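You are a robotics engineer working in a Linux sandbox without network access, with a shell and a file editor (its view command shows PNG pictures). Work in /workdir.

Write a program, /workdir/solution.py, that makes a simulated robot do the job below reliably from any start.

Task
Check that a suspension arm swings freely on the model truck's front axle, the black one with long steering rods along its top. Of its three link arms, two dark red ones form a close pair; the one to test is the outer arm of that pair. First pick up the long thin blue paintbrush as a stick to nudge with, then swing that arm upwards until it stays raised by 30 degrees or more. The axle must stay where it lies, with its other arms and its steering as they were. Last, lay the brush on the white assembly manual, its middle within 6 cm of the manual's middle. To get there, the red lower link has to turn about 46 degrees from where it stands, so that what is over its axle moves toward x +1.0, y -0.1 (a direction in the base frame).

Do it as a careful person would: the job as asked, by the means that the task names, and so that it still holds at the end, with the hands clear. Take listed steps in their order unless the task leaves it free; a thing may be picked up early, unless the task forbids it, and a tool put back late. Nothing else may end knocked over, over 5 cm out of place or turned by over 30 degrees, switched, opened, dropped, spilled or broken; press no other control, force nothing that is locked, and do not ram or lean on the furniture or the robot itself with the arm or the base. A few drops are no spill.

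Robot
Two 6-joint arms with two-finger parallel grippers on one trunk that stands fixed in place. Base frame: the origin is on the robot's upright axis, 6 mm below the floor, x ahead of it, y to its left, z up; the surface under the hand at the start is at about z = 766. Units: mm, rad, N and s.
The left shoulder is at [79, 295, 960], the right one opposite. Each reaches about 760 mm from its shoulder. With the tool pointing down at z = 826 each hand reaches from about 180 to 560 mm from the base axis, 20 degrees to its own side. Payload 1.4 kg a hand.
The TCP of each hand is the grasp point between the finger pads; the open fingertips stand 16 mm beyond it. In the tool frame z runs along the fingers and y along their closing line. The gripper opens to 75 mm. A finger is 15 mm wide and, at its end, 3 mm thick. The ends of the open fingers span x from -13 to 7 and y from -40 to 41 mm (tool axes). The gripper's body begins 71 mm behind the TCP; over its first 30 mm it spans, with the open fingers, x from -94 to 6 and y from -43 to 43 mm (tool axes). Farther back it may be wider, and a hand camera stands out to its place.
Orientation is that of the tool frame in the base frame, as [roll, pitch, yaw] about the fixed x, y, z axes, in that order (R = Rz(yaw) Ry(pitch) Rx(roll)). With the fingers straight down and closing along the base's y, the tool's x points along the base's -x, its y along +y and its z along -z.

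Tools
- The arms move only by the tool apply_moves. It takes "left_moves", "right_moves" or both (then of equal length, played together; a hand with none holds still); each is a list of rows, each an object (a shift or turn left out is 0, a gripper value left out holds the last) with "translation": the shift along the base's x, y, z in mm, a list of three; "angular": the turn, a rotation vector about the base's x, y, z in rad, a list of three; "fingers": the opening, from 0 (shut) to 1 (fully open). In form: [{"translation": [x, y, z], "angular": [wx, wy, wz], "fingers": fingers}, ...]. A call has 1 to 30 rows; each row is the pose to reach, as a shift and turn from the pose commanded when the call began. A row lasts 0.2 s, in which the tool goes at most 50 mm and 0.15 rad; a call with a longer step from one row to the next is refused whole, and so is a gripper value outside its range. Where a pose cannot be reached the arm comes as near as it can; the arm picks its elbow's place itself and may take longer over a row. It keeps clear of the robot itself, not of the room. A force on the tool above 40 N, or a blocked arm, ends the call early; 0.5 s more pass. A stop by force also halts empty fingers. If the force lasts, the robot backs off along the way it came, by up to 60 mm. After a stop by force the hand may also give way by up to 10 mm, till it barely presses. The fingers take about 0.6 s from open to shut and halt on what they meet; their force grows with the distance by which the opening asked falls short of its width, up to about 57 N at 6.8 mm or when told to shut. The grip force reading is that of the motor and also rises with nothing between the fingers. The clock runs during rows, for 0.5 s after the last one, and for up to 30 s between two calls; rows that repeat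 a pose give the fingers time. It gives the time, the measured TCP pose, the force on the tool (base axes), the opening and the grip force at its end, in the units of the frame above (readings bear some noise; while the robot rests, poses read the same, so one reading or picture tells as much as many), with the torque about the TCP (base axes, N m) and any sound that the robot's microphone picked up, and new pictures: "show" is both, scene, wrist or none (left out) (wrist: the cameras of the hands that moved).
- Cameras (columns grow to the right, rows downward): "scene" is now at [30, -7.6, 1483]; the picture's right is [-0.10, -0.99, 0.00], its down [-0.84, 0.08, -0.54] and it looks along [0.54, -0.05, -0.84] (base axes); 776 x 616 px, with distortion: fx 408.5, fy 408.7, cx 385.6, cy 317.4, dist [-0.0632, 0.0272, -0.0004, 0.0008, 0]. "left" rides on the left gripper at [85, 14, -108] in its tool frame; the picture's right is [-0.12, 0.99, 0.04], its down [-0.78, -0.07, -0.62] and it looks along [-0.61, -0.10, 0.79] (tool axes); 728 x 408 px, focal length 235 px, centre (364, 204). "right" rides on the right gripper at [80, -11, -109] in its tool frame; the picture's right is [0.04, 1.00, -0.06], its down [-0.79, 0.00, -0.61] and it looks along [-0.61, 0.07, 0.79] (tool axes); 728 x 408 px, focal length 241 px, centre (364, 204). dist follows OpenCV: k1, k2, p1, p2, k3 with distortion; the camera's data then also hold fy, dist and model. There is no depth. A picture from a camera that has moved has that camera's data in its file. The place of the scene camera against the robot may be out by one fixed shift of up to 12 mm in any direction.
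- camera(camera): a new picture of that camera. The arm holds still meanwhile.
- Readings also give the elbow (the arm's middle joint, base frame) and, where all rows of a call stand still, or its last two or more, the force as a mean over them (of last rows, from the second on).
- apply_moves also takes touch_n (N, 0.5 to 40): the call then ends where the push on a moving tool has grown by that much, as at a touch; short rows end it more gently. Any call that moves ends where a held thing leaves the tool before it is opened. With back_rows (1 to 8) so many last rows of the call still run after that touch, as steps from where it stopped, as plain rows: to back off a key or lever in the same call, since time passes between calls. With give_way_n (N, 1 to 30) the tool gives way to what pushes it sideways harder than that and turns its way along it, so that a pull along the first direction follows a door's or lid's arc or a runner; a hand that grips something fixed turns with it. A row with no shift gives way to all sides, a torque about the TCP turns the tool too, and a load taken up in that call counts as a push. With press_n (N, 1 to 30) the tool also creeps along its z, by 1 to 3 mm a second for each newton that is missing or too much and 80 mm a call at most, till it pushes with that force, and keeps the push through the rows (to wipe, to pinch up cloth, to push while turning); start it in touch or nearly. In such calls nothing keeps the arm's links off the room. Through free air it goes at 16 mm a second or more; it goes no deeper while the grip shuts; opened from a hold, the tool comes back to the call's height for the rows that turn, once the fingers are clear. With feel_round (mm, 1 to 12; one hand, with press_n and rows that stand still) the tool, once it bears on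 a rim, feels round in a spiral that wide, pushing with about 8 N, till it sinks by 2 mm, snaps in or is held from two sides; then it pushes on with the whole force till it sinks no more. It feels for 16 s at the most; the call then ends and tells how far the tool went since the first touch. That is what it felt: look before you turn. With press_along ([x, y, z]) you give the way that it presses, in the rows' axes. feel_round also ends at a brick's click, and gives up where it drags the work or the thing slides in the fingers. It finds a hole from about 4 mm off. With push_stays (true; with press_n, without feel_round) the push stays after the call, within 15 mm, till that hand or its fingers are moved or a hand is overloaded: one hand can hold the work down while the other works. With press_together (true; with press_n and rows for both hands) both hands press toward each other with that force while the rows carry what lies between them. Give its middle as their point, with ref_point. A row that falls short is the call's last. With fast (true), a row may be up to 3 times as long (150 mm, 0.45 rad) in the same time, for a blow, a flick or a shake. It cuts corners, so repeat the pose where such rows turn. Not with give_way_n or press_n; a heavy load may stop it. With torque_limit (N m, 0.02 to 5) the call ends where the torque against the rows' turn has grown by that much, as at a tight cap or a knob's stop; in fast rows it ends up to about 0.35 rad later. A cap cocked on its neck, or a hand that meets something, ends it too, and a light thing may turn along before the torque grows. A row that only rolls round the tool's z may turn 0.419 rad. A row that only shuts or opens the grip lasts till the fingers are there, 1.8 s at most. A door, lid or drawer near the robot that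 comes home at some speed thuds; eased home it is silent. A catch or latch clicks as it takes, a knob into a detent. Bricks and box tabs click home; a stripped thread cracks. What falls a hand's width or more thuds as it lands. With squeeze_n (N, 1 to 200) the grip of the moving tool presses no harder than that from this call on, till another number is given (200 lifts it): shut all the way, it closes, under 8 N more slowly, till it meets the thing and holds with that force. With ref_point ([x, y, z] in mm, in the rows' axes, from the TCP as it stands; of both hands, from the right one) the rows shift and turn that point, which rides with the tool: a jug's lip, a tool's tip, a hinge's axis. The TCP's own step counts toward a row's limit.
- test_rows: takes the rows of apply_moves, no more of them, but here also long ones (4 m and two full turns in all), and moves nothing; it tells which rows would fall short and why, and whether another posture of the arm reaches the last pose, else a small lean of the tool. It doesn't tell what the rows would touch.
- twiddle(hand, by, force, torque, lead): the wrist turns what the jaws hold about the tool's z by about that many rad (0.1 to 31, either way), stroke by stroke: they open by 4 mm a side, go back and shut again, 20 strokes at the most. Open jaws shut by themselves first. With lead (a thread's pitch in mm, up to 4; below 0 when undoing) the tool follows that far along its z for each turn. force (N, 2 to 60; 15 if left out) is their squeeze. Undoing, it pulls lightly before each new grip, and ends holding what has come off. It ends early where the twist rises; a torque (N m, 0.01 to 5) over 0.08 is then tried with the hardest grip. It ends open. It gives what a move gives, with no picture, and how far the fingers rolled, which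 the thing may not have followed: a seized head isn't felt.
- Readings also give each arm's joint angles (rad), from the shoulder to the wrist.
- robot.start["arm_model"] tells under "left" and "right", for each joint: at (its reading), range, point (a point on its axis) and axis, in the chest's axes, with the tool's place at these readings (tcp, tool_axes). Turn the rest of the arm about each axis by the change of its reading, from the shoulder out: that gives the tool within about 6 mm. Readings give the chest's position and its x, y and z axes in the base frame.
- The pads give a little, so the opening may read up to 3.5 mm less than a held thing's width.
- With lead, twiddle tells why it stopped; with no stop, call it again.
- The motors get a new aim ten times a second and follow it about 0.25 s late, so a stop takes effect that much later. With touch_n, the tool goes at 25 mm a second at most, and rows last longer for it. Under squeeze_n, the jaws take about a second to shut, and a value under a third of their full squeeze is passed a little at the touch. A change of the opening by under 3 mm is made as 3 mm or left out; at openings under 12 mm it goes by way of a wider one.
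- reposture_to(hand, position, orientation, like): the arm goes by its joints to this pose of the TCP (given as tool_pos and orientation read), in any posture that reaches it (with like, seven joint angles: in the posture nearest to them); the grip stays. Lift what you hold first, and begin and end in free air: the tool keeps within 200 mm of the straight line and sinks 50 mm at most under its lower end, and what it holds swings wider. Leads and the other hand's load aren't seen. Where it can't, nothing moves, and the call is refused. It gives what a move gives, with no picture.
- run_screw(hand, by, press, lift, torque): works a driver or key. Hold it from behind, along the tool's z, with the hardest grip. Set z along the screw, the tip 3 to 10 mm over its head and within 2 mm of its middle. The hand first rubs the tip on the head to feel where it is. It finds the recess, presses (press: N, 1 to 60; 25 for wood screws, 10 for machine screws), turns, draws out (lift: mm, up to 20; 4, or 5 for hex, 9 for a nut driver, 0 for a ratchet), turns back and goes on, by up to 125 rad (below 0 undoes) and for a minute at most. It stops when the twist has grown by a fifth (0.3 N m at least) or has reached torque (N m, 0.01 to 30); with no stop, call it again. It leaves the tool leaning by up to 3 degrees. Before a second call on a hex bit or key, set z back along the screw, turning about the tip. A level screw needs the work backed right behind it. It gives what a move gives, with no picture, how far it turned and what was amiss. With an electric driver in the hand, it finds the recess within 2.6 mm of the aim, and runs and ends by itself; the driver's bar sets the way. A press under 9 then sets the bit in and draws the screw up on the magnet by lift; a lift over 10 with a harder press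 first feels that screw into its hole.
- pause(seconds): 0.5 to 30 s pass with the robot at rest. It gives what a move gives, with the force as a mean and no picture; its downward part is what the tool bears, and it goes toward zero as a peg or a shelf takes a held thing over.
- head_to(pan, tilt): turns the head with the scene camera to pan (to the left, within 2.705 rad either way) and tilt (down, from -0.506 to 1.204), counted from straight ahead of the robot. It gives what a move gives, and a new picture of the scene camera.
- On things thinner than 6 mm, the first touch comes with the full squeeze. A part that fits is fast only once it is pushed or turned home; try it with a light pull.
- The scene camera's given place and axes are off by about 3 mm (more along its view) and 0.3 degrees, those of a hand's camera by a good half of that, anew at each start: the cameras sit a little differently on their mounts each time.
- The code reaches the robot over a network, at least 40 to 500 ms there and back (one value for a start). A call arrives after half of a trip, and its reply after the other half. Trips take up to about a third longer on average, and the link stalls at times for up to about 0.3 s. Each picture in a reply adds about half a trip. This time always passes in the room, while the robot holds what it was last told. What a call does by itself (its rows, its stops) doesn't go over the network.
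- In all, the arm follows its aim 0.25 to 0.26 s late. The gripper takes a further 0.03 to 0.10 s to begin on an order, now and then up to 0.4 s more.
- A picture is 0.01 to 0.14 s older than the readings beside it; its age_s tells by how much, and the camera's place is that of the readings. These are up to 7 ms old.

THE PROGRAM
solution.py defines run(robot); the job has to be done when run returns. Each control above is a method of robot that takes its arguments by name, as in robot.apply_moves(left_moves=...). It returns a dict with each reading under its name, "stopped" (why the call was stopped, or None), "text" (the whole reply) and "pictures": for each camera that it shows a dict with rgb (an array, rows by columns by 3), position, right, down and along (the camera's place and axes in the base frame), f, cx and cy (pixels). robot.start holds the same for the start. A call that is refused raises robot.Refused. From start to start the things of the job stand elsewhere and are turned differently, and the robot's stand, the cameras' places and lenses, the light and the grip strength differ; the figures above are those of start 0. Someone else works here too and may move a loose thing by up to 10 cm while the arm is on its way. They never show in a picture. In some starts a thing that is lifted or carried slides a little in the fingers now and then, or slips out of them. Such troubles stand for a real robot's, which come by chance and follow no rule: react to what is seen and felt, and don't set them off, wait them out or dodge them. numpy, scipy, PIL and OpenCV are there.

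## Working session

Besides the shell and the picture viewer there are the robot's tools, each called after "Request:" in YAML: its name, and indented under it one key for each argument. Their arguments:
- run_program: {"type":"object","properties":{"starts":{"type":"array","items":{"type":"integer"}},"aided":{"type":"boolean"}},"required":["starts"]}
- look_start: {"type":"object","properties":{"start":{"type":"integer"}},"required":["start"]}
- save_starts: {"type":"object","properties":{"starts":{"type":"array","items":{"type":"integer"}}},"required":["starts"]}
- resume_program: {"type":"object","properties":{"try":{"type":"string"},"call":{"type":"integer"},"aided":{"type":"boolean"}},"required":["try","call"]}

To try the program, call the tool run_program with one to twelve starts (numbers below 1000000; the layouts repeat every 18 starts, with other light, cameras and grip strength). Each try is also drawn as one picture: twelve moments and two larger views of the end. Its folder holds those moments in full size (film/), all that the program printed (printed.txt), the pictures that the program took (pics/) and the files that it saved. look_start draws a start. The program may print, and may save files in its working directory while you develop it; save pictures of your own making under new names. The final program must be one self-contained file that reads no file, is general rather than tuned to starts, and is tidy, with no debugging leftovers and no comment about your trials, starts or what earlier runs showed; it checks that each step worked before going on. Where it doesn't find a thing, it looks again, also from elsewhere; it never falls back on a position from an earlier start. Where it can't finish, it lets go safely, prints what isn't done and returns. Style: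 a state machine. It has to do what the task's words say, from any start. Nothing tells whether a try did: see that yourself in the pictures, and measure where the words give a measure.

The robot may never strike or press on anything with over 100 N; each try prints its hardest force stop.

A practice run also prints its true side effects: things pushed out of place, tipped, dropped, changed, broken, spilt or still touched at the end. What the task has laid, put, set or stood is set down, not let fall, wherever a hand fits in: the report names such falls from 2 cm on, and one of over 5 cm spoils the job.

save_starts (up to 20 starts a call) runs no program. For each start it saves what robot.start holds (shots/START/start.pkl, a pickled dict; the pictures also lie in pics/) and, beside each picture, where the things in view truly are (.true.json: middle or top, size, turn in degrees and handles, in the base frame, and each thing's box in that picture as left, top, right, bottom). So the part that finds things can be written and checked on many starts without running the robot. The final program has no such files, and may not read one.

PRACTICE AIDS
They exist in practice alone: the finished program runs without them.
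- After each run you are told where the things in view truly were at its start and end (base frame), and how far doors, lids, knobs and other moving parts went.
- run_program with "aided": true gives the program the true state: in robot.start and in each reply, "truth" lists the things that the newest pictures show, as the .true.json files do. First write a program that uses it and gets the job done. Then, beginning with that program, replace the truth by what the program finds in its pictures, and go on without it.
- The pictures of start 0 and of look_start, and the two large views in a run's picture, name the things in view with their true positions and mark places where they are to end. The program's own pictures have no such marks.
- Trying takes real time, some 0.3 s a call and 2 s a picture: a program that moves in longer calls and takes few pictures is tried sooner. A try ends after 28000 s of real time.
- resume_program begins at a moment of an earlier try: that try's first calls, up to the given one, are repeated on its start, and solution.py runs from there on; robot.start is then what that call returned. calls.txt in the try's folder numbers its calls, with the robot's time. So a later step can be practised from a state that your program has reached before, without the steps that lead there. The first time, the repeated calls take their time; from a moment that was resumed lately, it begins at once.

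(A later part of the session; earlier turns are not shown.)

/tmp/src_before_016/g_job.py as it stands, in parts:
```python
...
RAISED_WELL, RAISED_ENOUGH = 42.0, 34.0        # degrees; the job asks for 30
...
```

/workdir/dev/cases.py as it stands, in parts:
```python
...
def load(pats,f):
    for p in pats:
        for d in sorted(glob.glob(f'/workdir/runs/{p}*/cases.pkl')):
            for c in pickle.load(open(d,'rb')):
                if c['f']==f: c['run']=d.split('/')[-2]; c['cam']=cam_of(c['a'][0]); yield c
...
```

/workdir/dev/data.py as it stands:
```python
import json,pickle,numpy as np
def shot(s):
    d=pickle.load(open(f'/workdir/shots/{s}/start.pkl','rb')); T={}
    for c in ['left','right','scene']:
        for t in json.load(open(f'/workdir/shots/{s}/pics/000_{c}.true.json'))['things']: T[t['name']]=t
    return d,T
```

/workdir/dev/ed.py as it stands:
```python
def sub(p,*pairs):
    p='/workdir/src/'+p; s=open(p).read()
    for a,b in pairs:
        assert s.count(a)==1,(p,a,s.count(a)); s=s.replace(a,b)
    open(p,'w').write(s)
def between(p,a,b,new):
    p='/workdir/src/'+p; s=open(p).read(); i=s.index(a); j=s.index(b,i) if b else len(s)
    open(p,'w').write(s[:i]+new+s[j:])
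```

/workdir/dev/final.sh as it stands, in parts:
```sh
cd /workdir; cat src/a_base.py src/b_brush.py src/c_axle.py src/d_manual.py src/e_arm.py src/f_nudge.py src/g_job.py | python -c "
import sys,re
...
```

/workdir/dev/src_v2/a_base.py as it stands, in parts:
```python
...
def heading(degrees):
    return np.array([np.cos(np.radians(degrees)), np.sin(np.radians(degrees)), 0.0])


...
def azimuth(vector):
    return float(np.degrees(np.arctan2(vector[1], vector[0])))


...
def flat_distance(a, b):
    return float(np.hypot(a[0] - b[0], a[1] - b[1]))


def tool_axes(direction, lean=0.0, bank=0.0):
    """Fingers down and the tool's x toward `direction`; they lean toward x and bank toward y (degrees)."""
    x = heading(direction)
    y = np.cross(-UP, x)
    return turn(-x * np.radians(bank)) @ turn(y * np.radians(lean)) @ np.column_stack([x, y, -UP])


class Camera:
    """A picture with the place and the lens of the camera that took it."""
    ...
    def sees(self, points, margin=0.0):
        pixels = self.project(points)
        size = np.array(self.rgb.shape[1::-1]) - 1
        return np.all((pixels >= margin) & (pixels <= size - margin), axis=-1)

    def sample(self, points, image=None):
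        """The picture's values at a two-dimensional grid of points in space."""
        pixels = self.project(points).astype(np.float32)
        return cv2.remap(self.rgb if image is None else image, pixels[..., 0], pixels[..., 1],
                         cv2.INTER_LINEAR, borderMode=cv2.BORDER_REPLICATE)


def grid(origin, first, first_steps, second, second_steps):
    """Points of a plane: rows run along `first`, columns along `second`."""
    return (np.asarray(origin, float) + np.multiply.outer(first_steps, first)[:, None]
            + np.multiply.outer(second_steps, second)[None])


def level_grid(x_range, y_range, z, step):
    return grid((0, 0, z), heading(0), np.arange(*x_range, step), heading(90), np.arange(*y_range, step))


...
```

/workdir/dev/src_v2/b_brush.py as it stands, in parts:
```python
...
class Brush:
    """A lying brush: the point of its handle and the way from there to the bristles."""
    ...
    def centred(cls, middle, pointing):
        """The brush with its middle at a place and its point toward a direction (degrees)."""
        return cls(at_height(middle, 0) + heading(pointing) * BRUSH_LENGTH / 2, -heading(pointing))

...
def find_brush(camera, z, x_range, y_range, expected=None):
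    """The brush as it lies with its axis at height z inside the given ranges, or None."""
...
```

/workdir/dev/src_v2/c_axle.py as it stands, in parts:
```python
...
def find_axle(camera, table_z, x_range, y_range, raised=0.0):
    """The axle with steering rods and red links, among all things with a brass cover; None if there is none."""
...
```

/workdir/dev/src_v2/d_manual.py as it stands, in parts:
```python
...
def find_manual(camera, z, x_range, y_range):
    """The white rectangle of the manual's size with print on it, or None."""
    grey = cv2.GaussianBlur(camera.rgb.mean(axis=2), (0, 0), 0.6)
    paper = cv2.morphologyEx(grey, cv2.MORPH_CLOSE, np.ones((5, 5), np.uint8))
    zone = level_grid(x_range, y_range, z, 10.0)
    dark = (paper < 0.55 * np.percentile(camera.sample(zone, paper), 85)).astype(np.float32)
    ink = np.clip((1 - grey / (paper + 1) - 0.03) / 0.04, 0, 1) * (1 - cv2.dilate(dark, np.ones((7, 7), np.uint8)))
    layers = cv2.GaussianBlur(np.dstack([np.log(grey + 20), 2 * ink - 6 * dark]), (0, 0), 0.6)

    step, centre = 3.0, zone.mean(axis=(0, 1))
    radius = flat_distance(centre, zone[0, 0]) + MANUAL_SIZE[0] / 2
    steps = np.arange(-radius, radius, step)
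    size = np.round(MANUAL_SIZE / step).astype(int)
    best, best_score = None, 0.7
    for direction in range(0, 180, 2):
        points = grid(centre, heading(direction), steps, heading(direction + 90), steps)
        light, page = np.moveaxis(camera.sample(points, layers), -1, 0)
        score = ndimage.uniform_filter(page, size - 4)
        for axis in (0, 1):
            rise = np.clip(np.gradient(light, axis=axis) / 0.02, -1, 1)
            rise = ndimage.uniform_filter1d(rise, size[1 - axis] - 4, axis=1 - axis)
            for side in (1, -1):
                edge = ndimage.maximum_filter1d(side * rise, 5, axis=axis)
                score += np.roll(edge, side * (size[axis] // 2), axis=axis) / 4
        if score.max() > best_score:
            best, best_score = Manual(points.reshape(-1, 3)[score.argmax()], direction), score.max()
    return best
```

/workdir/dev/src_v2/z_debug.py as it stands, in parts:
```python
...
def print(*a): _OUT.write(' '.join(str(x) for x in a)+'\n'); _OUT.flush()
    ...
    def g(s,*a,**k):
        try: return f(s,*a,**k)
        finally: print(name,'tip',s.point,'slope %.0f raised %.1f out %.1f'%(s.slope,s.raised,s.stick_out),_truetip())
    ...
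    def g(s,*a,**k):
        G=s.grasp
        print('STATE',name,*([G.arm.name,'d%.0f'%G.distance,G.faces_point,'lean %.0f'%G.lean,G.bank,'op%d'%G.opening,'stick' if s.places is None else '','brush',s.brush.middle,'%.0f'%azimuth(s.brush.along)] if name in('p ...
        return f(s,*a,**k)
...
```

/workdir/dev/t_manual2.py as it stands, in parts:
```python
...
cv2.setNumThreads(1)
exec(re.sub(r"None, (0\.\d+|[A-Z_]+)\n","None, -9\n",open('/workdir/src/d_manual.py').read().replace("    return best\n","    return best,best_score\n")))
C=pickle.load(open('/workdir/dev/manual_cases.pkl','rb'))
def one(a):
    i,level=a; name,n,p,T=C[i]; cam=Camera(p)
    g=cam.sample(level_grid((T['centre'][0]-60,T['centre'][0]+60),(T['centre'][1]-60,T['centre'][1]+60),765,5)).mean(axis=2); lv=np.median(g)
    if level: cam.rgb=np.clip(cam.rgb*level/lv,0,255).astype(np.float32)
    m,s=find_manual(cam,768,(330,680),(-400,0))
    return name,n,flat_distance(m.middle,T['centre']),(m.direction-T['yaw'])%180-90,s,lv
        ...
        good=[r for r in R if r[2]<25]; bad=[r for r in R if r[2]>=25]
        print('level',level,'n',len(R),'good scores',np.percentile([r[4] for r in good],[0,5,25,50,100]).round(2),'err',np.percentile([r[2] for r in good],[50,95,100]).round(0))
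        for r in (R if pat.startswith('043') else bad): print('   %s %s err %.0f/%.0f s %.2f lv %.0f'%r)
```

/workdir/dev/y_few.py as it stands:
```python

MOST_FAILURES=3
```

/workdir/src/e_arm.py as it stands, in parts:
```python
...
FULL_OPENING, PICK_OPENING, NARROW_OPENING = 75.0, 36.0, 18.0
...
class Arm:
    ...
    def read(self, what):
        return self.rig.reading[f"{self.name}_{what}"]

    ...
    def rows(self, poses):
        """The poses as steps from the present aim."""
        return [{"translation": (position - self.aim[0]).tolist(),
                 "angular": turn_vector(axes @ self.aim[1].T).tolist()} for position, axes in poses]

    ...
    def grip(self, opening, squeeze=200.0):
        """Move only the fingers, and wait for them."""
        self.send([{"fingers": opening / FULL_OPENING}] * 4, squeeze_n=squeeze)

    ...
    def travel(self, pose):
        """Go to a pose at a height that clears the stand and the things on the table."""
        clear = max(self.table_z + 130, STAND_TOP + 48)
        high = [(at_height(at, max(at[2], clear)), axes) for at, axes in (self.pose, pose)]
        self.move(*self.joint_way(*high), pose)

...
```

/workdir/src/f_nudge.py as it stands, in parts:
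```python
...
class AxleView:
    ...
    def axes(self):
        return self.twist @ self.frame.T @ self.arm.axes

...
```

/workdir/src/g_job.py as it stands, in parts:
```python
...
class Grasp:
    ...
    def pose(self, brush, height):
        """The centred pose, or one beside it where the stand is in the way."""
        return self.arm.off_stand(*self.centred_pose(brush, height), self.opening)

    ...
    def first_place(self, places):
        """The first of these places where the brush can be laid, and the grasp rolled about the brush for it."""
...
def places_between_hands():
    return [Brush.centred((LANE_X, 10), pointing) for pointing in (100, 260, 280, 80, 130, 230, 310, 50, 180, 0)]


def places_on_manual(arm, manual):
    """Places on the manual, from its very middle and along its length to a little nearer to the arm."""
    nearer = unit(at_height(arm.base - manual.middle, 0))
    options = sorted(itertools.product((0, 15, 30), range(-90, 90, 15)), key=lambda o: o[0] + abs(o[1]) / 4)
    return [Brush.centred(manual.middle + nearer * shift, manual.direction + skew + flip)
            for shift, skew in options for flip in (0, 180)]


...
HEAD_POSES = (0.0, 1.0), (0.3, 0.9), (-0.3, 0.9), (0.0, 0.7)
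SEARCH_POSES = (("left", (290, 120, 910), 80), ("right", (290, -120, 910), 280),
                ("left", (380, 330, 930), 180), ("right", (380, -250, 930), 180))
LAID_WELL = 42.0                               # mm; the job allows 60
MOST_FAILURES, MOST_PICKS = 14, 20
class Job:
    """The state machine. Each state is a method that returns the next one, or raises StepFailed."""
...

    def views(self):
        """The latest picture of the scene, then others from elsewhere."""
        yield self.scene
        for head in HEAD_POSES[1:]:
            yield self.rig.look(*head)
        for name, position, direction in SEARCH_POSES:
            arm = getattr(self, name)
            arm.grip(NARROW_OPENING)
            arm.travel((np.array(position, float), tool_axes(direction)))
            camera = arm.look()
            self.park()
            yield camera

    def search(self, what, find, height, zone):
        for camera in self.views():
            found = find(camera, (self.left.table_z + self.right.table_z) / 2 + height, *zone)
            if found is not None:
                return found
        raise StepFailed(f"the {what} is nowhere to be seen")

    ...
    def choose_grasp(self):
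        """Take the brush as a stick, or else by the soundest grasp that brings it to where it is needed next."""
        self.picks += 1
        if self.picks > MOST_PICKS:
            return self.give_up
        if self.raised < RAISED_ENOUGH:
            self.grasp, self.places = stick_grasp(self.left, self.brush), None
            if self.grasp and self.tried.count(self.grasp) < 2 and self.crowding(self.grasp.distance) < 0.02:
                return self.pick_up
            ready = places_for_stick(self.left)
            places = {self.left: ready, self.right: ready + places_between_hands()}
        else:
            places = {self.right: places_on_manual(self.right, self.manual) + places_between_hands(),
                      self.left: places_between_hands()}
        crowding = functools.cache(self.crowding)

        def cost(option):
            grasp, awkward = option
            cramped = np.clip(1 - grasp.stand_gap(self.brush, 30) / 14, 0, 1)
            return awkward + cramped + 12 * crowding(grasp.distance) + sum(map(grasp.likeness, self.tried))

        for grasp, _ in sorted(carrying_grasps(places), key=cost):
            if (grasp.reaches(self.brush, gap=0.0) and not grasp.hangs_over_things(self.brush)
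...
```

```bash
cd /workdir && python - <<'E'
import sys; sys.path.insert(0,'dev')
from ed import sub
sub('d_manual.py',("""        if score.max() > best_score:
""","""        score *= np.all(np.abs(points - centre) <= zone[-1, -1] - centre + step, axis=-1)
        if score.max() > best_score:
"""))
E
time python dev/t_manual2.py 043 0; time python dev/t_manual2.py '^0[123]' 0,285,320,360 2
```

```text
level 0 n 30 good scores [0.54 0.56 0.6  0.66 1.02] err [11. 15. 22.]
   043_start122#3 scene err 15/1 s 0.57 lv 255
   043_start122#4 scene err 15/1 s 0.67 lv 255
   043_start122#5 scene err 13/1 s 0.60 lv 255
   043_start122#6 scene err 14/1 s 0.63 lv 255
   043_start122#7 scene err 11/1 s 0.58 lv 255
   043_start122#8 scene err 13/1 s 0.62 lv 255
   043_start122#11 right err 13/-1 s 0.67 lv 245
   043_start122#13 right err 13/-3 s 1.01 lv 245
   043_start122#15 right err 90/-1 s 0.70 lv 234
   043_start122#17 right err 22/-3 s 0.77 lv 239
   043_start240#3 scene err 11/-1 s 0.65 lv 254
   043_start240#4 scene err 11/-1 s 0.68 lv 254
   043_start240#5 scene err 15/-1 s 0.67 lv 254
   043_start240#6 scene err 13/-1 s 0.69 lv 254
   043_start240#7 scene err 11/-1 s 0.68 lv 254
   043_start240#8 scene err 14/-1 s 0.66 lv 254
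   043_start240#11 right err 107/-87 s 0.14 lv 36
   043_start240#13 right err 104/-85 s 0.51 lv 202
   043_start240#15 right err 9/-3 s 0.84 lv 240
   043_start240#17 right err 14/-5 s 0.90 lv 242
   043_start36#3 scene err 11/1 s 0.56 lv 255
   043_start36#4 scene err 11/1 s 0.60 lv 255
   043_start36#5 scene err 11/1 s 0.54 lv 255
   043_start36#6 scene err 11/1 s 0.60 lv 255
   043_start36#7 scene err 11/1 s 0.57 lv 255
   043_start36#8 scene err 11/1 s 0.58 lv 255
   043_start36#11 right err 6/-3 s 0.63 lv 223
   043_start36#13 right err 8/-3 s 1.02 lv 204
   043_start36#15 right err 9/-3 s 0.93 lv 226
   043_start36#17 right err 9/-3 s 0.95 lv 228
level 0 n 37 good scores [0.58 0.95 1.16 1.26 1.36] err [11. 17. 18.]
level 285 n 37 good scores [0.46 0.65 0.89 1.04 1.21] err [12. 18. 18.]
level 320 n 37 good scores [0.44 0.52 0.7  0.79 1.14] err [11. 17. 23.]
   019_start77#79 scene err 90/33 s 0.43 lv 255
   019_start81#53 scene err 89/-88 s 0.44 lv 249
level 360 n 37 good scores [0.44 0.48 0.56 0.61 0.98] err [10. 15. 16.]
   019_start77#79 scene err 90/33 s 0.41 lv 255
   019_start81#53 scene err 89/-88 s 0.41 lv 249
   021_start101#69 scene err 121/5 s 0.45 lv 253
   021_start96#73 scene err 61/87 s 0.40 lv 254
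   022_start81#90 scene err 127/-86 s 0.44 lv 249
real	0m10.945s
user	0m19.716s
sys	0m0.483s

real	0m54.649s
user	1m39.123s
sys	0m1.133s
```

```bash
cd /workdir && cat > /tmp/m.py <<'E'
import pickle,numpy as np,cv2
for f in ('a_base',): exec(open(f'/workdir/src/{f}.py').read())
C=pickle.load(open('/workdir/dev/manual_cases.pkl','rb')); rows=[]
for name,n,p,T in C:
    if name in('043_start122#3','043_start36#3','043_start240#3'):
        cam=Camera(p); g=level_grid((280,780),(-480,100),765,1.0)[::-1,::-1]; im=cam.sample(g)
        rows.append(np.vstack([im,np.clip((im-215)*6.3,0,255)]))
cv2.imwrite('/tmp/v.png',np.hstack(rows)[...,::-1])
E
python /tmp/m.py
```

```text
[ WARN:0@0.367] global loadsave.cpp:1063 imwrite_ Unsupported depth image for selected encoder is fallbacked to CV_8U.
```

View /tmp/v.png

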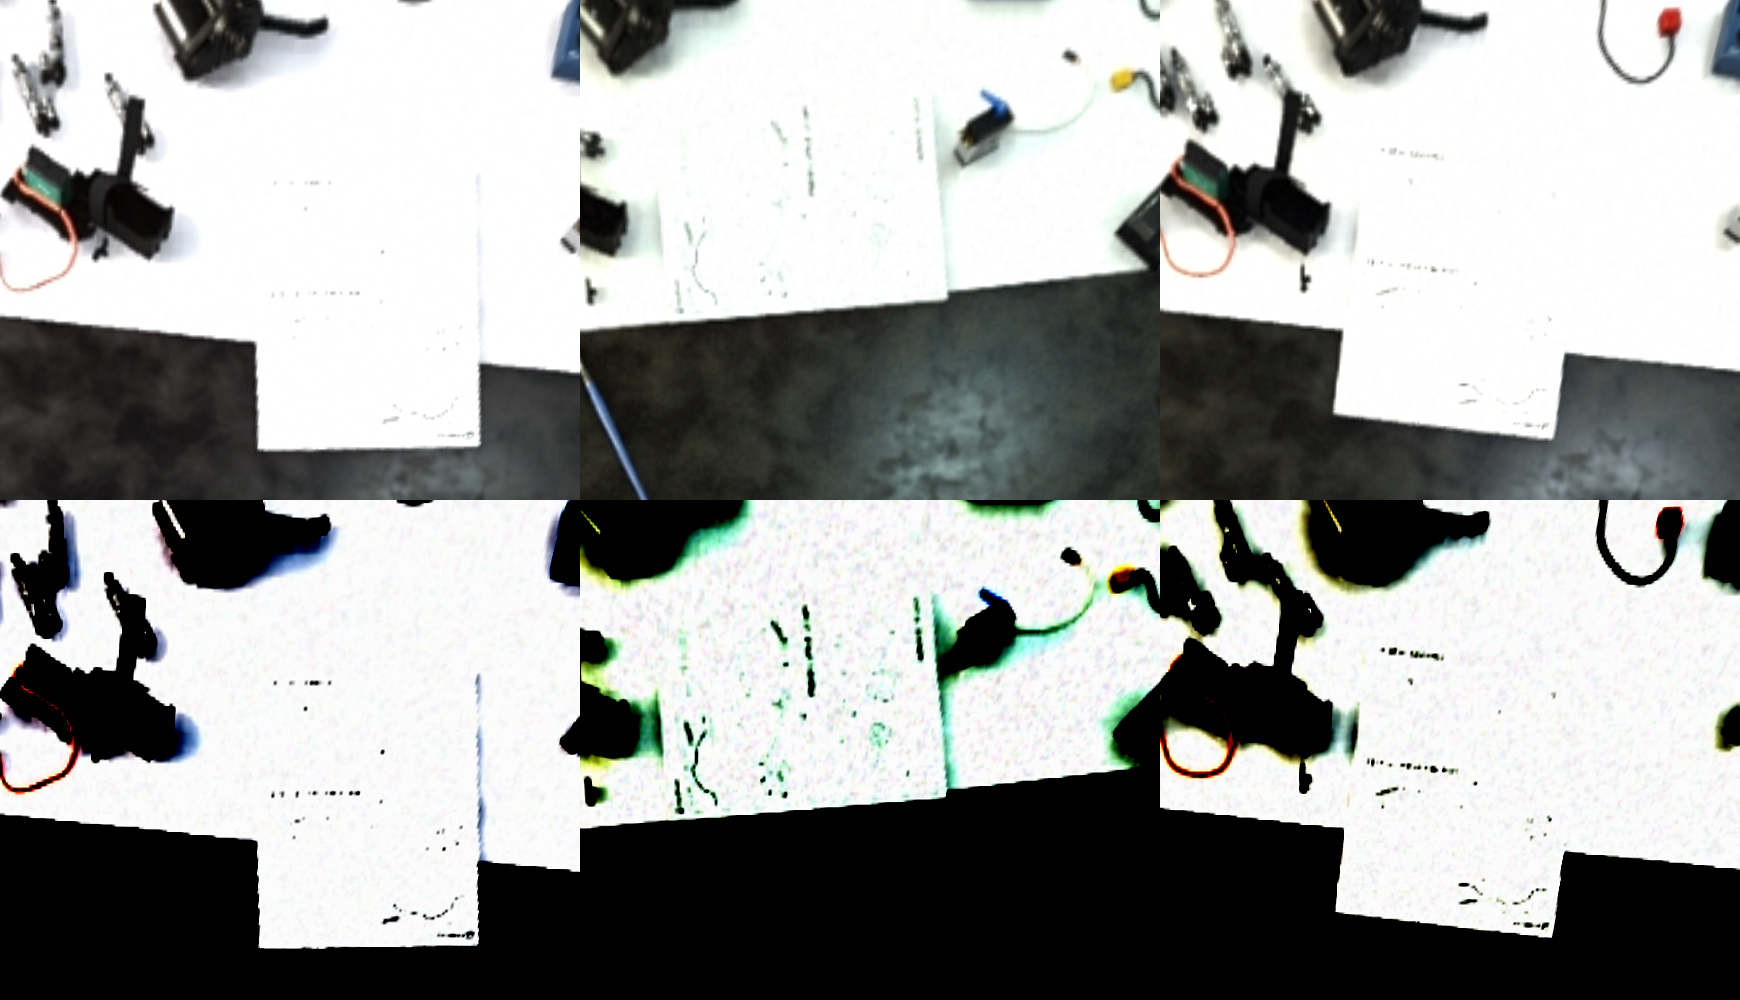

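```bash
cd /workdir && cat > src/d_manual.py <<'E'

# --------------------------------------------------------------------------- seeing the manual

MANUAL_SIZE = np.array([279.0, 216.0])


@dataclass
class Manual:
    """The middle of the manual and the direction (degrees) of its long sides."""
    middle: np.ndarray
    direction: float


def find_manual(camera, z, x_range, y_range):
    """The white rectangle of the manual's size with print on it, or None if no place clearly fits best."""
    grey = cv2.GaussianBlur(camera.rgb.mean(axis=2), (0, 0), 0.6)
    paper = cv2.morphologyEx(grey, cv2.MORPH_CLOSE, np.ones((5, 5), np.uint8))
    zone = level_grid(x_range, y_range, z, 10.0)
    dark = (paper < 0.55 * np.percentile(camera.sample(zone, paper), 85)).astype(np.float32)
    ink = np.clip((1 - grey / (paper + 1) - 0.03) / 0.04, 0, 1) * (1 - cv2.dilate(dark, np.ones((7, 7), np.uint8)))
    layers = cv2.GaussianBlur(np.dstack([np.log(grey + 20), 2 * ink - 6 * dark]), (0, 0), 0.6)

    step, centre = 3.0, zone.mean(axis=(0, 1))
    radius = flat_distance(centre, zone[0, 0]) + MANUAL_SIZE[0] / 2
    steps = np.arange(-radius, radius, step)
    size = np.round(MANUAL_SIZE / step).astype(int)
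    fits = []
    for direction in range(0, 180, 2):
        points = grid(centre, heading(direction), steps, heading(direction + 90), steps)
        light, page = np.moveaxis(camera.sample(points, layers), -1, 0)
        in_view = camera.sees(points)
        score = ndimage.uniform_filter(page * in_view, size - 4)
        for axis in (0, 1):
            rise = np.clip(np.gradient(light, axis=axis) / 0.02, -1, 1) * in_view
            rise = ndimage.uniform_filter1d(rise, size[1 - axis] - 4, axis=1 - axis)
            for side in (1, -1):
                edge = ndimage.maximum_filter1d(side * rise, 5, axis=axis)
                score += np.roll(edge, side * (size[axis] // 2), axis=axis) / 4
        inside = np.all(np.abs(points - centre) <= zone[-1, -1] - centre + step, axis=-1)
        fits.append((score[inside], points[inside], np.full(inside.sum(), direction)))
    scores, middles, directions = map(np.concatenate, zip(*fits))
    best = scores.argmax()
    rival = scores[np.linalg.norm(middles - middles[best], axis=1) > 40].max()
    if scores[best] < 0.45 or scores[best] - rival < 0.1:
        return None
    return Manual(middles[best], directions[best])

E
python - <<'E'
s=open('/workdir/dev/t_manual2.py').read()
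a=s.index('exec(re.sub'); b=s.index('C=pickle')
s=s[:a]+'''src=open('/workdir/src/d_manual.py').read()
exec(src[:src.index("    if scores[best] <")]+"    return Manual(middles[best], directions[best]),scores[best],scores[best]-rival\\n")
'''+s[b:]
s=s.replace('m,s=find','m,s,g=find').replace(',s,lv\n',',s,g\n').replace('lv %.0f','margin %.2f').replace(",'err',np",",'margins',np.percentile([r[5] for r in good],[0,5,25,50,100]).round(2),'err',np")
open('/workdir/dev/t_manual2.py','w').write(s)
E
time python dev/t_manual2.py 043 0; time python dev/t_manual2.py '^0[123]' 0,300,360,420 1
```

```text
level 0 n 30 good scores [0.54 0.56 0.6  0.66 1.02] margins [0.06 0.07 0.11 0.16 0.43] err [12. 17. 22.]
   043_start122#3 scene err 15/1 s 0.57 margin 0.19
   043_start122#4 scene err 15/1 s 0.67 margin 0.27
   043_start122#5 scene err 13/1 s 0.60 margin 0.23
   043_start122#6 scene err 14/1 s 0.63 margin 0.25
   043_start122#7 scene err 11/1 s 0.58 margin 0.19
   043_start122#8 scene err 13/1 s 0.62 margin 0.22
   043_start122#11 right err 13/-1 s 0.67 margin 0.26
   043_start122#13 right err 13/-3 s 1.01 margin 0.43
   043_start122#15 right err 18/-3 s 0.75 margin 0.06
   043_start122#17 right err 22/-3 s 0.80 margin 0.06
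   043_start240#3 scene err 11/-1 s 0.65 margin 0.10
   043_start240#4 scene err 11/-1 s 0.68 margin 0.10
   043_start240#5 scene err 15/-1 s 0.67 margin 0.11
   043_start240#6 scene err 13/-1 s 0.69 margin 0.11
   043_start240#7 scene err 11/-1 s 0.68 margin 0.11
   043_start240#8 scene err 14/-1 s 0.66 margin 0.10
   043_start240#11 right err 107/-87 s 0.14 margin 0.48
   043_start240#13 right err 104/-85 s 0.51 margin 0.06
   043_start240#15 right err 9/-3 s 0.84 margin 0.29
   043_start240#17 right err 14/-5 s 0.90 margin 0.28
   043_start36#3 scene err 11/1 s 0.56 margin 0.14
   043_start36#4 scene err 11/1 s 0.60 margin 0.19
   043_start36#5 scene err 11/1 s 0.54 margin 0.13
   043_start36#6 scene err 11/1 s 0.60 margin 0.19
   043_start36#7 scene err 11/1 s 0.57 margin 0.16
   043_start36#8 scene err 11/1 s 0.58 margin 0.16
   043_start36#11 right err 6/-3 s 0.63 margin 0.15
   043_start36#13 right err 6/-3 s 1.02 margin 0.35
   043_start36#15 right err 14/-3 s 0.87 margin 0.07
   043_start36#17 right err 10/-3 s 0.89 margin 0.12
level 0 n 73 good scores [0.58 0.95 1.16 1.27 1.38] margins [0.2  0.25 0.37 0.4  0.53] err [11. 17. 18.]
level 300 n 73 good scores [0.45 0.54 0.78 0.9  1.18] margins [0.02 0.05 0.24 0.3  0.45] err [12. 18. 21.]
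level 360 n 73 good scores [0.44 0.49 0.55 0.61 0.98] margins [0.   0.09 0.13 0.17 0.4 ] err [10. 15. 17.]
   019_start77#79 scene err 90/33 s 0.41 margin 0.03
   019_start77#98 scene err 72/-13 s 0.46 margin 0.03
   019_start81#53 scene err 89/-88 s 0.41 margin 0.04
   019_start81#70 scene err 83/-86 s 0.46 margin 0.01
   020_start79#102 scene err 115/0 s 0.50 margin 0.00
   021_start101#69 scene err 121/5 s 0.45 margin 0.01
   021_start96#73 scene err 61/87 s 0.40 margin 0.01
   021_start96#74 scene err 37/-1 s 0.41 margin 0.01
   022_start81#73 scene err 83/-86 s 0.39 margin 0.04
   022_start81#90 scene err 127/-86 s 0.44 margin 0.01
level 420 n 73 good scores [0.43 0.44 0.48 0.51 0.69] margins [0.06 0.07 0.1  0.13 0.26] err [11. 15. 17.]
   019_start77#79 scene err 92/35 s 0.40 margin 0.05
   019_start77#98 scene err 92/35 s 0.43 margin 0.04
   019_start81#53 scene err 89/-88 s 0.39 margin 0.04
   019_start81#70 scene err 83/-86 s 0.43 margin 0.01
   020_start79#83 scene err 130/-4 s 0.37 margin 0.02
   020_start79#102 scene err 115/0 s 0.44 margin 0.00
   020_start88#359 scene err 154/-64 s 0.46 margin 0.02
   020_start88#388 scene err 152/-64 s 0.45 margin 0.01
   021_start101#69 scene err 117/1 s 0.37 margin 0.05
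   021_start101#87 scene err 116/-1 s 0.40 margin 0.02
   021_start88#51 scene err 153/-66 s 0.45 margin 0.02
   021_start88#68 scene err 122/88 s 0.53 margin 0.05
   021_start96#73 scene err 292/1 s 0.44 margin 0.07
   021_start96#74 scene err 295/1 s 0.44 margin 0.07
   022_start79#73 scene err 130/-4 s 0.37 margin 0.02
   022_start79#93 scene err 116/-2 s 0.46 margin 0.01
   022_start81#73 scene err 83/-86 s 0.37 margin 0.04
   022_start81#90 scene err 127/-86 s 0.42 margin 0.00
   032_start3#149 scene err 84/-90 s 0.39 margin 0.00
   032_start3#173 scene err 104/-6 s 0.39 margin 0.00
   033_start3#72 scene err 104/-6 s 0.39 margin 0.00
   033_start3#89 scene err 84/-90 s 0.43 margin 0.00
   039_start115#77 scene err 141/-2 s 0.36 margin 0.01
   039_start115#96 scene err 111/86 s 0.39 margin 0.02
real	0m16.778s
user	0m30.939s
sys	0m1.415s

real	2m47.477s
user	4m54.224s
sys	0m9.033s
```

```bash
cd /workdir && python - <<'E'
import sys; sys.path.insert(0,'dev')
from ed import sub
sub('d_manual.py',("scores[best] - rival < 0.1:","scores[best] - rival < 0.085:"))
sub('g_job.py',
("""SEARCH_POSES = (("left", (290, 120, 910), 80), ("right", (290, -120, 910), 280),
                ("left", (380, 330, 930), 180), ("right", (380, -250, 930), 180))
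""","""SEARCH_POSES = (("left", (290, 120, 910), tool_axes(80)), ("right", (290, -120, 910), tool_axes(280)),
                ("left", (380, 330, 930), tool_axes(180)), ("right", (400, -250, 1000), tool_axes(180)),
                ("right", (380, -200, 1000), tool_axes(180, -22)))
"""),
('''    def views(self):
        """The latest picture of the scene, then others from elsewhere."""
''','''    def views(self, place):
        """The latest picture of the scene, then others from elsewhere, the hands' nearest to a place first."""
'''),
("""        for name, position, direction in SEARCH_POSES:
            arm = getattr(self, name)
            arm.grip(NARROW_OPENING)
            arm.travel((np.array(position, float), tool_axes(direction)))
""","""        for name, position, axes in sorted(SEARCH_POSES, key=lambda pose: flat_distance(pose[1], place)):
            arm = getattr(self, name)
            arm.grip(FULL_OPENING)
            arm.travel((np.array(position, float), axes))
"""),
("for camera in self.views():","for camera in self.views(np.mean(zone, axis=1)):"),
("""            places = {self.right: places_on_manual(self.right, self.manual) + places_between_hands(),
                      self.left: places_between_hands()}
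""","""            places = {self.right: places_on_manual(self.right, self.manual) + between, self.left: between}
"""),
("""self.right: ready + places_between_hands()}""","""self.right: ready + between}"""),
("""            return self.give_up
        if self.raised < RAISED_ENOUGH:
            self.grasp, self.places""","""            return self.give_up
        between = [place for place in places_between_hands() if flat_distance(place.middle, self.brush.middle) > 35]
        if self.raised < RAISED_ENOUGH:
            self.grasp, self.places"""),
)
E
cat > dev/t_reach.py <<'E'
import sys,pickle,types,time,numpy as np
np.set_printoptions(precision=1,suppress=True)
src=''.join(open(f'/workdir/src/{n}.py').read() for n in 'a_base b_brush c_axle d_manual e_arm f_nudge g_job'.split())
M=types.ModuleType('sol'); sys.modules['sol']=M; exec(src,M.__dict__)
LOG=pickle.load(open('/workdir/runs/043_start122/log.pkl','rb'))
class R: start=LOG[0][2]
j=M.Job(R); j.raised=45; j.crowding=lambda d:0; j.brush=M.Brush.centred((290,5),102)
for x,y in [(582,-114),(620,-114),(650,-114),(680,-114),(650,-40),(582,-14),(660,-290),(330,-200),(330,-300),(420,-390),(580,-390)]:
  for d in (0,90):
    j.manual=M.Manual(np.array([x,y,765.]),d); j.picks=0; t=time.time()
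    try:
        j.choose_grasp(); g,p=j.grasp.first_place(j.places)
        print(x,y,d,g.arm.name,g.distance,g.faces_point,g.lean,g.bank,'off %.0f'%M.flat_distance(p.middle,(x,y)),'%.0f'%M.azimuth(p.along),'%.1fs'%(time.time()-t))
    except M.StepFailed as e: print(x,y,d,e,'%.1fs'%(time.time()-t))
E
python dev/t_reach.py
```

```text
582 -114 0 right 118 False 0 12 off 0 120 1.2s
582 -114 90 right 118 False 0 -12 off 0 -75 0.7s
620 -114 0 right 118 False 0 22 off 0 120 2.7s
620 -114 90 right 118 False 0 -22 off 0 -90 1.9s
650 -114 0 right 118 False 0 -22 off 15 -60 4.3s
650 -114 90 right 118 False 0 -22 off 15 -75 3.5s
680 -114 0 right 118 False 0 -32 off 0 -75 5.1s
680 -114 90 right 118 False 0 -32 off 0 -75 4.1s
650 -40 0 right 118 False 0 32 off 0 120 4.7s
650 -40 90 right 118 False 0 32 off 0 120 4.4s
582 -14 0 right 118 False 0 -22 off 0 -45 2.6s
582 -14 90 right 118 False 0 -22 off 0 -75 2.2s
660 -290 0 right 118 False 0 -22 off 0 -75 3.1s
660 -290 90 right 118 False 0 -22 off 0 -90 1.8s
330 -200 0 right 118 False 0 0 off 0 -180 0.1s
330 -200 90 right 118 False 0 0 off 0 -90 0.1s
330 -300 0 right 118 False 0 0 off 0 -180 0.1s
330 -300 90 right 118 False 0 0 off 0 -90 0.1s
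420 -390 0 right 118 False 0 0 off 0 -180 0.1s
420 -390 90 right 118 False 0 0 off 0 -90 0.1s
580 -390 0 right 118 False 0 0 off 15 -75 0.9s
580 -390 90 right 118 False 0 0 off 15 -90 0.3s
```

```bash
cd /workdir && cat > dev/expo2.py <<'E'
import glob,numpy as np,cv2
from PIL import Image
for cam in ('scene','left','right'):
    rows={}
    for p in glob.glob(f'/workdir/shots/*/pics/000_{cam}.png')+glob.glob(f'/workdir/runs/*/pics/000_{cam}.png'):
        n=p.split('/')[3]; s=int(n.split('start')[-1])
        if s in rows: continue
        a=np.asarray(Image.open(p).convert('RGB')).astype(np.float32); g=a.mean(axis=2)
        m=(g>np.percentile(g,88))&(g<=np.percentile(g,97)); c=a[m].mean(0) if m.any() else np.ones(3)*255
        noise=np.median(np.abs(g-cv2.GaussianBlur(g,(0,0),1.2)))
        gr=np.hypot(*np.gradient(g)); gb=np.hypot(*np.gradient(cv2.GaussianBlur(g,(0,0),1.5))); e=gb>np.percentile(gb,99)
        rows[s]=(c.mean(),c[2]/c[0],c[1]/(c[0]+c[2])*2,noise,gr[e].mean()/gb[e].mean(),(a.min(axis=2)>=250).mean(),np.median(g))
    S=np.array(list(rows)); V=np.array(list(rows.values()))
    print(cam)
    for k,n in enumerate(('white','b/r','g','noise','sharp','sat','median')):
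        o=np.argsort(V[:,k]); f=lambda I:' '.join('%d:%.2f'%(S[i],V[i,k]) for i in I)
        print('  ',n,'low',f(o[:5]),'| high',f(o[::-1][:5]))
E
python dev/expo2.py; cat dev/t_axle.py | head -40
```

```text
scene
   white low 219:169.57 52:170.72 44:170.95 86:174.81 203:176.72 | high 122:254.57 36:253.59 240:251.85 91:250.81 1018:248.74
   b/r low 39:0.81 1011:0.82 1030:0.84 235:0.85 29:0.85 | high 78:1.22 1024:1.19 20:1.18 200:1.17 226:1.17
   g low 1009:0.91 57:0.91 232:0.92 1013:0.92 5:0.93 | high 207:1.07 76:1.06 50:1.06 1019:1.05 233:1.05
   noise low 17:0.48 201:0.50 251:0.51 1:0.52 4:0.52 | high 218:1.66 42:1.58 49:1.56 96:1.55 202:1.55
   sharp low 18:1.65 47:1.66 1033:1.66 1019:1.66 3:1.67 | high 83:2.04 12:2.03 55:2.02 118:2.02 89:2.01
   sat low 219:0.00 3:0.00 227:0.00 39:0.00 23:0.00 | high 122:0.12 36:0.11 240:0.09 1018:0.08 91:0.07
   median low 1013:31.33 1030:35.00 1000:37.33 57:37.67 44:37.67 | high 1016:79.33 77:78.33 228:75.67 41:75.33 122:71.00
left
   white low 224:162.09 208:165.09 17:170.82 1030:173.97 7:174.15 | high 250:254.55 32:254.46 77:254.25 245:252.10 205:251.51
   b/r low 1000:0.82 1011:0.83 1017:0.84 216:0.84 204:0.84 | high 80:1.19 20:1.18 88:1.17 55:1.16 1:1.16
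   g low 5:0.91 37:0.92 238:0.92 1020:0.92 17:0.92 | high 1025:1.07 6:1.06 34:1.06 212:1.06 7:1.05
   noise low 1030:0.49 1000:0.49 86:0.52 245:0.54 80:0.55 | high 243:1.68 226:1.65 39:1.64 51:1.62 239:1.62
   sharp low 17:1.52 248:1.53 212:1.53 83:1.55 36:1.55 | high 217:2.35 210:2.34 251:2.33 55:2.31 53:2.30
   sat low 3:0.00 256:0.00 56:0.00 54:0.00 42:0.00 | high 32:0.13 250:0.12 77:0.11 245:0.09 47:0.09
   median low 1008:24.67 253:25.00 208:25.33 224:26.00 1023:26.67 | high 1022:56.00 239:51.33 32:51.00 1004:50.67 250:50.00
right
   white low 7:151.71 80:158.39 1014:163.65 203:164.55 115:164.71 | high 256:251.56 2:251.49 1004:251.43 76:251.21 242:250.35
   b/r low 112:0.80 73:0.84 7:0.84 1030:0.85 228:0.86 | high 1024:1.26 29:1.18 251:1.15 20:1.15 1001:1.14
   g low 206:0.91 212:0.92 77:0.92 96:0.92 225:0.92 | high 240:1.07 86:1.07 204:1.07 1026:1.06 56:1.06
   noise low 1001:0.46 1014:0.50 33:0.51 209:0.51 246:0.51 | high 220:1.72 16:1.64 230:1.63 53:1.61 24:1.61
   sharp low 1001:1.48 1012:1.48 219:1.50 204:1.51 221:1.52 | high 234:2.42 252:2.40 12:2.37 1025:2.30 203:2.29
   sat low 3:0.00 33:0.00 243:0.00 39:0.00 231:0.00 | high 2:0.09 76:0.08 255:0.08 242:0.07 1004:0.07
   median low 1014:22.67 80:23.00 1002:23.00 1001:23.33 7:24.00 | high 73:151.00 19:107.67 256:67.33 216:53.00 242:51.67
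import sys,time; sys.path.insert(0,'dev')
from data import *
for f in ('a_base','b_brush','c_axle'): exec(open(f'src/{f}.py').read())
np.set_printoptions(precision=0,suppress=True)
_s=search_axle
def search_axle(*a):
    r=_s(*a); sc.append(round(r[1],2)); return r
out=[]
for s in range(58):
    d,T=shot(s); L=T['red lower link']; cam=Camera(d['pictures']['scene']); sc=[]; t=time.time()
    a=find_axle(cam,760,(200,1000),(-400,700))
    out.append(f"{s} {None if a is None else (a.origin[:2]-L['pivot'][:2])} {'' if a is None else round(azimuth(a.axes[:,0])+np.degrees(np.arcsin(L['axis'][0])))} {sorted(sc)[::-1][:3]}")
for i in range(0,58,3): print(*[o.ljust(45) for o in out[i:i+3]])
print(time.time()-t)
```

```bash
cd /workdir && cat > dev/t_shots.py <<'E'
import sys,time; sys.path.insert(0,'dev')
from data import *
for f in ('a_base','b_brush','c_axle'): exec(open(f'src/{f}.py').read())
out=[]
for s in range(int(sys.argv[1]),int(sys.argv[2])):
    d,T=shot(s); L=T.get('red lower link'); B=T.get('grease brush'); cam=Camera(d['pictures']['scene'])
    a=find_axle(cam,764,(200,1000),(-400,700)); b=find_brush(cam,768.7,(120,720),(-520,620))
    ea='-' if a is None or not L else '%.0f/%.0f'%(flat_distance(a.origin,L['pivot']),azimuth(a.axes[:,0])+np.degrees(np.arcsin(L['axis'][0])))
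    eb='-' if b is None or not B else '%.0f/%.0f'%(flat_distance(b.middle,B['centre']),(azimuth(b.along)-B['yaw']+180)%360-180)
    out.append(f'{s}(L{s%18}) A {ea} B {eb}')
for i in range(0,len(out),5): print(*[o.ljust(28) for o in out[i:i+5]])
E
python dev/t_shots.py 200 260; bash dev/mk.sh src/f_nudge.py src/g_job.py dev/y_few.py
```

```text
200(L2) A 3/0 B 5/1          201(L3) A 4/-1 B 3/-1        202(L4) A 10/-1 B 10/-1      203(L5) A - B 15/0           204(L6) A 14/-0 B 15/-1     
205(L7) A 6/0 B 5/-2         206(L8) A 13/0 B 13/1        207(L9) A 11/-0 B 16/1       208(L10) A 14/1 B 12/-0      209(L11) A 9/-0 B 4/0       
210(L12) A 8/-0 B 7/0        211(L13) A 4/1 B 4/-0        212(L14) A 9/-1 B 5/0        213(L15) A 5/-0 B 71/-1      214(L16) A 13/-1 B 9/0      
215(L17) A 4/1 B -           216(L0) A 18/-0 B 14/0       217(L1) A 9/0 B 14/-0        218(L2) A 5/0 B 5/1          219(L3) A 16/0 B 13/-1      
220(L4) A 10/-1 B 11/-1      221(L5) A - B 11/0           222(L6) A 6/-0 B 8/-0        223(L7) A 9/-1 B 14/-1       224(L8) A 7/0 B 7/1         
225(L9) A 7/-0 B 3/1         226(L10) A 4/-0 B 8/-0       227(L11) A - B -             228(L12) A 12/-0 B 11/-0     229(L13) A 11/1 B 9/0       
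230(L14) A 9/-1 B 6/-0       231(L15) A 8/-0 B 3/-1       232(L16) A 5/-1 B 1/-0       233(L17) A 8/-0 B -          234(L0) A - B 10/0          
235(L1) A - B 7/0            236(L2) A 4/0 B 3/0          237(L3) A 10/-1 B 7/-1       238(L4) A 10/-1 B 12/-1      239(L5) A - B 8/0           
240(L6) A 12/-0 B 7/-1       241(L7) A 13/-1 B 9/-1       242(L8) A 7/0 B 3/1          243(L9) A - B 68/1           244(L10) A 20/-0 B 16/-1    
245(L11) A 14/1 B 7/1        246(L12) A 10/-0 B 9/-0      247(L13) A 15/-0 B 19/178    248(L14) A 11/0 B 13/0       249(L15) A 4/-0 B 5/-1      
250(L16) A 6/-1 B 5/-0       251(L17) A 9/-0 B 7/0        252(L0) A - B 2/0            253(L1) A 10/0 B 7/0         254(L2) A 7/-1 B 10/0       
255(L3) A 14/-2 B 10/-1      256(L4) A 8/0 B 8/-1         257(L5) A 5/-1 B 5/0         258(L6) A 8/1 B 5/-1         259(L7) A 13/-2 B 8/-1      
```

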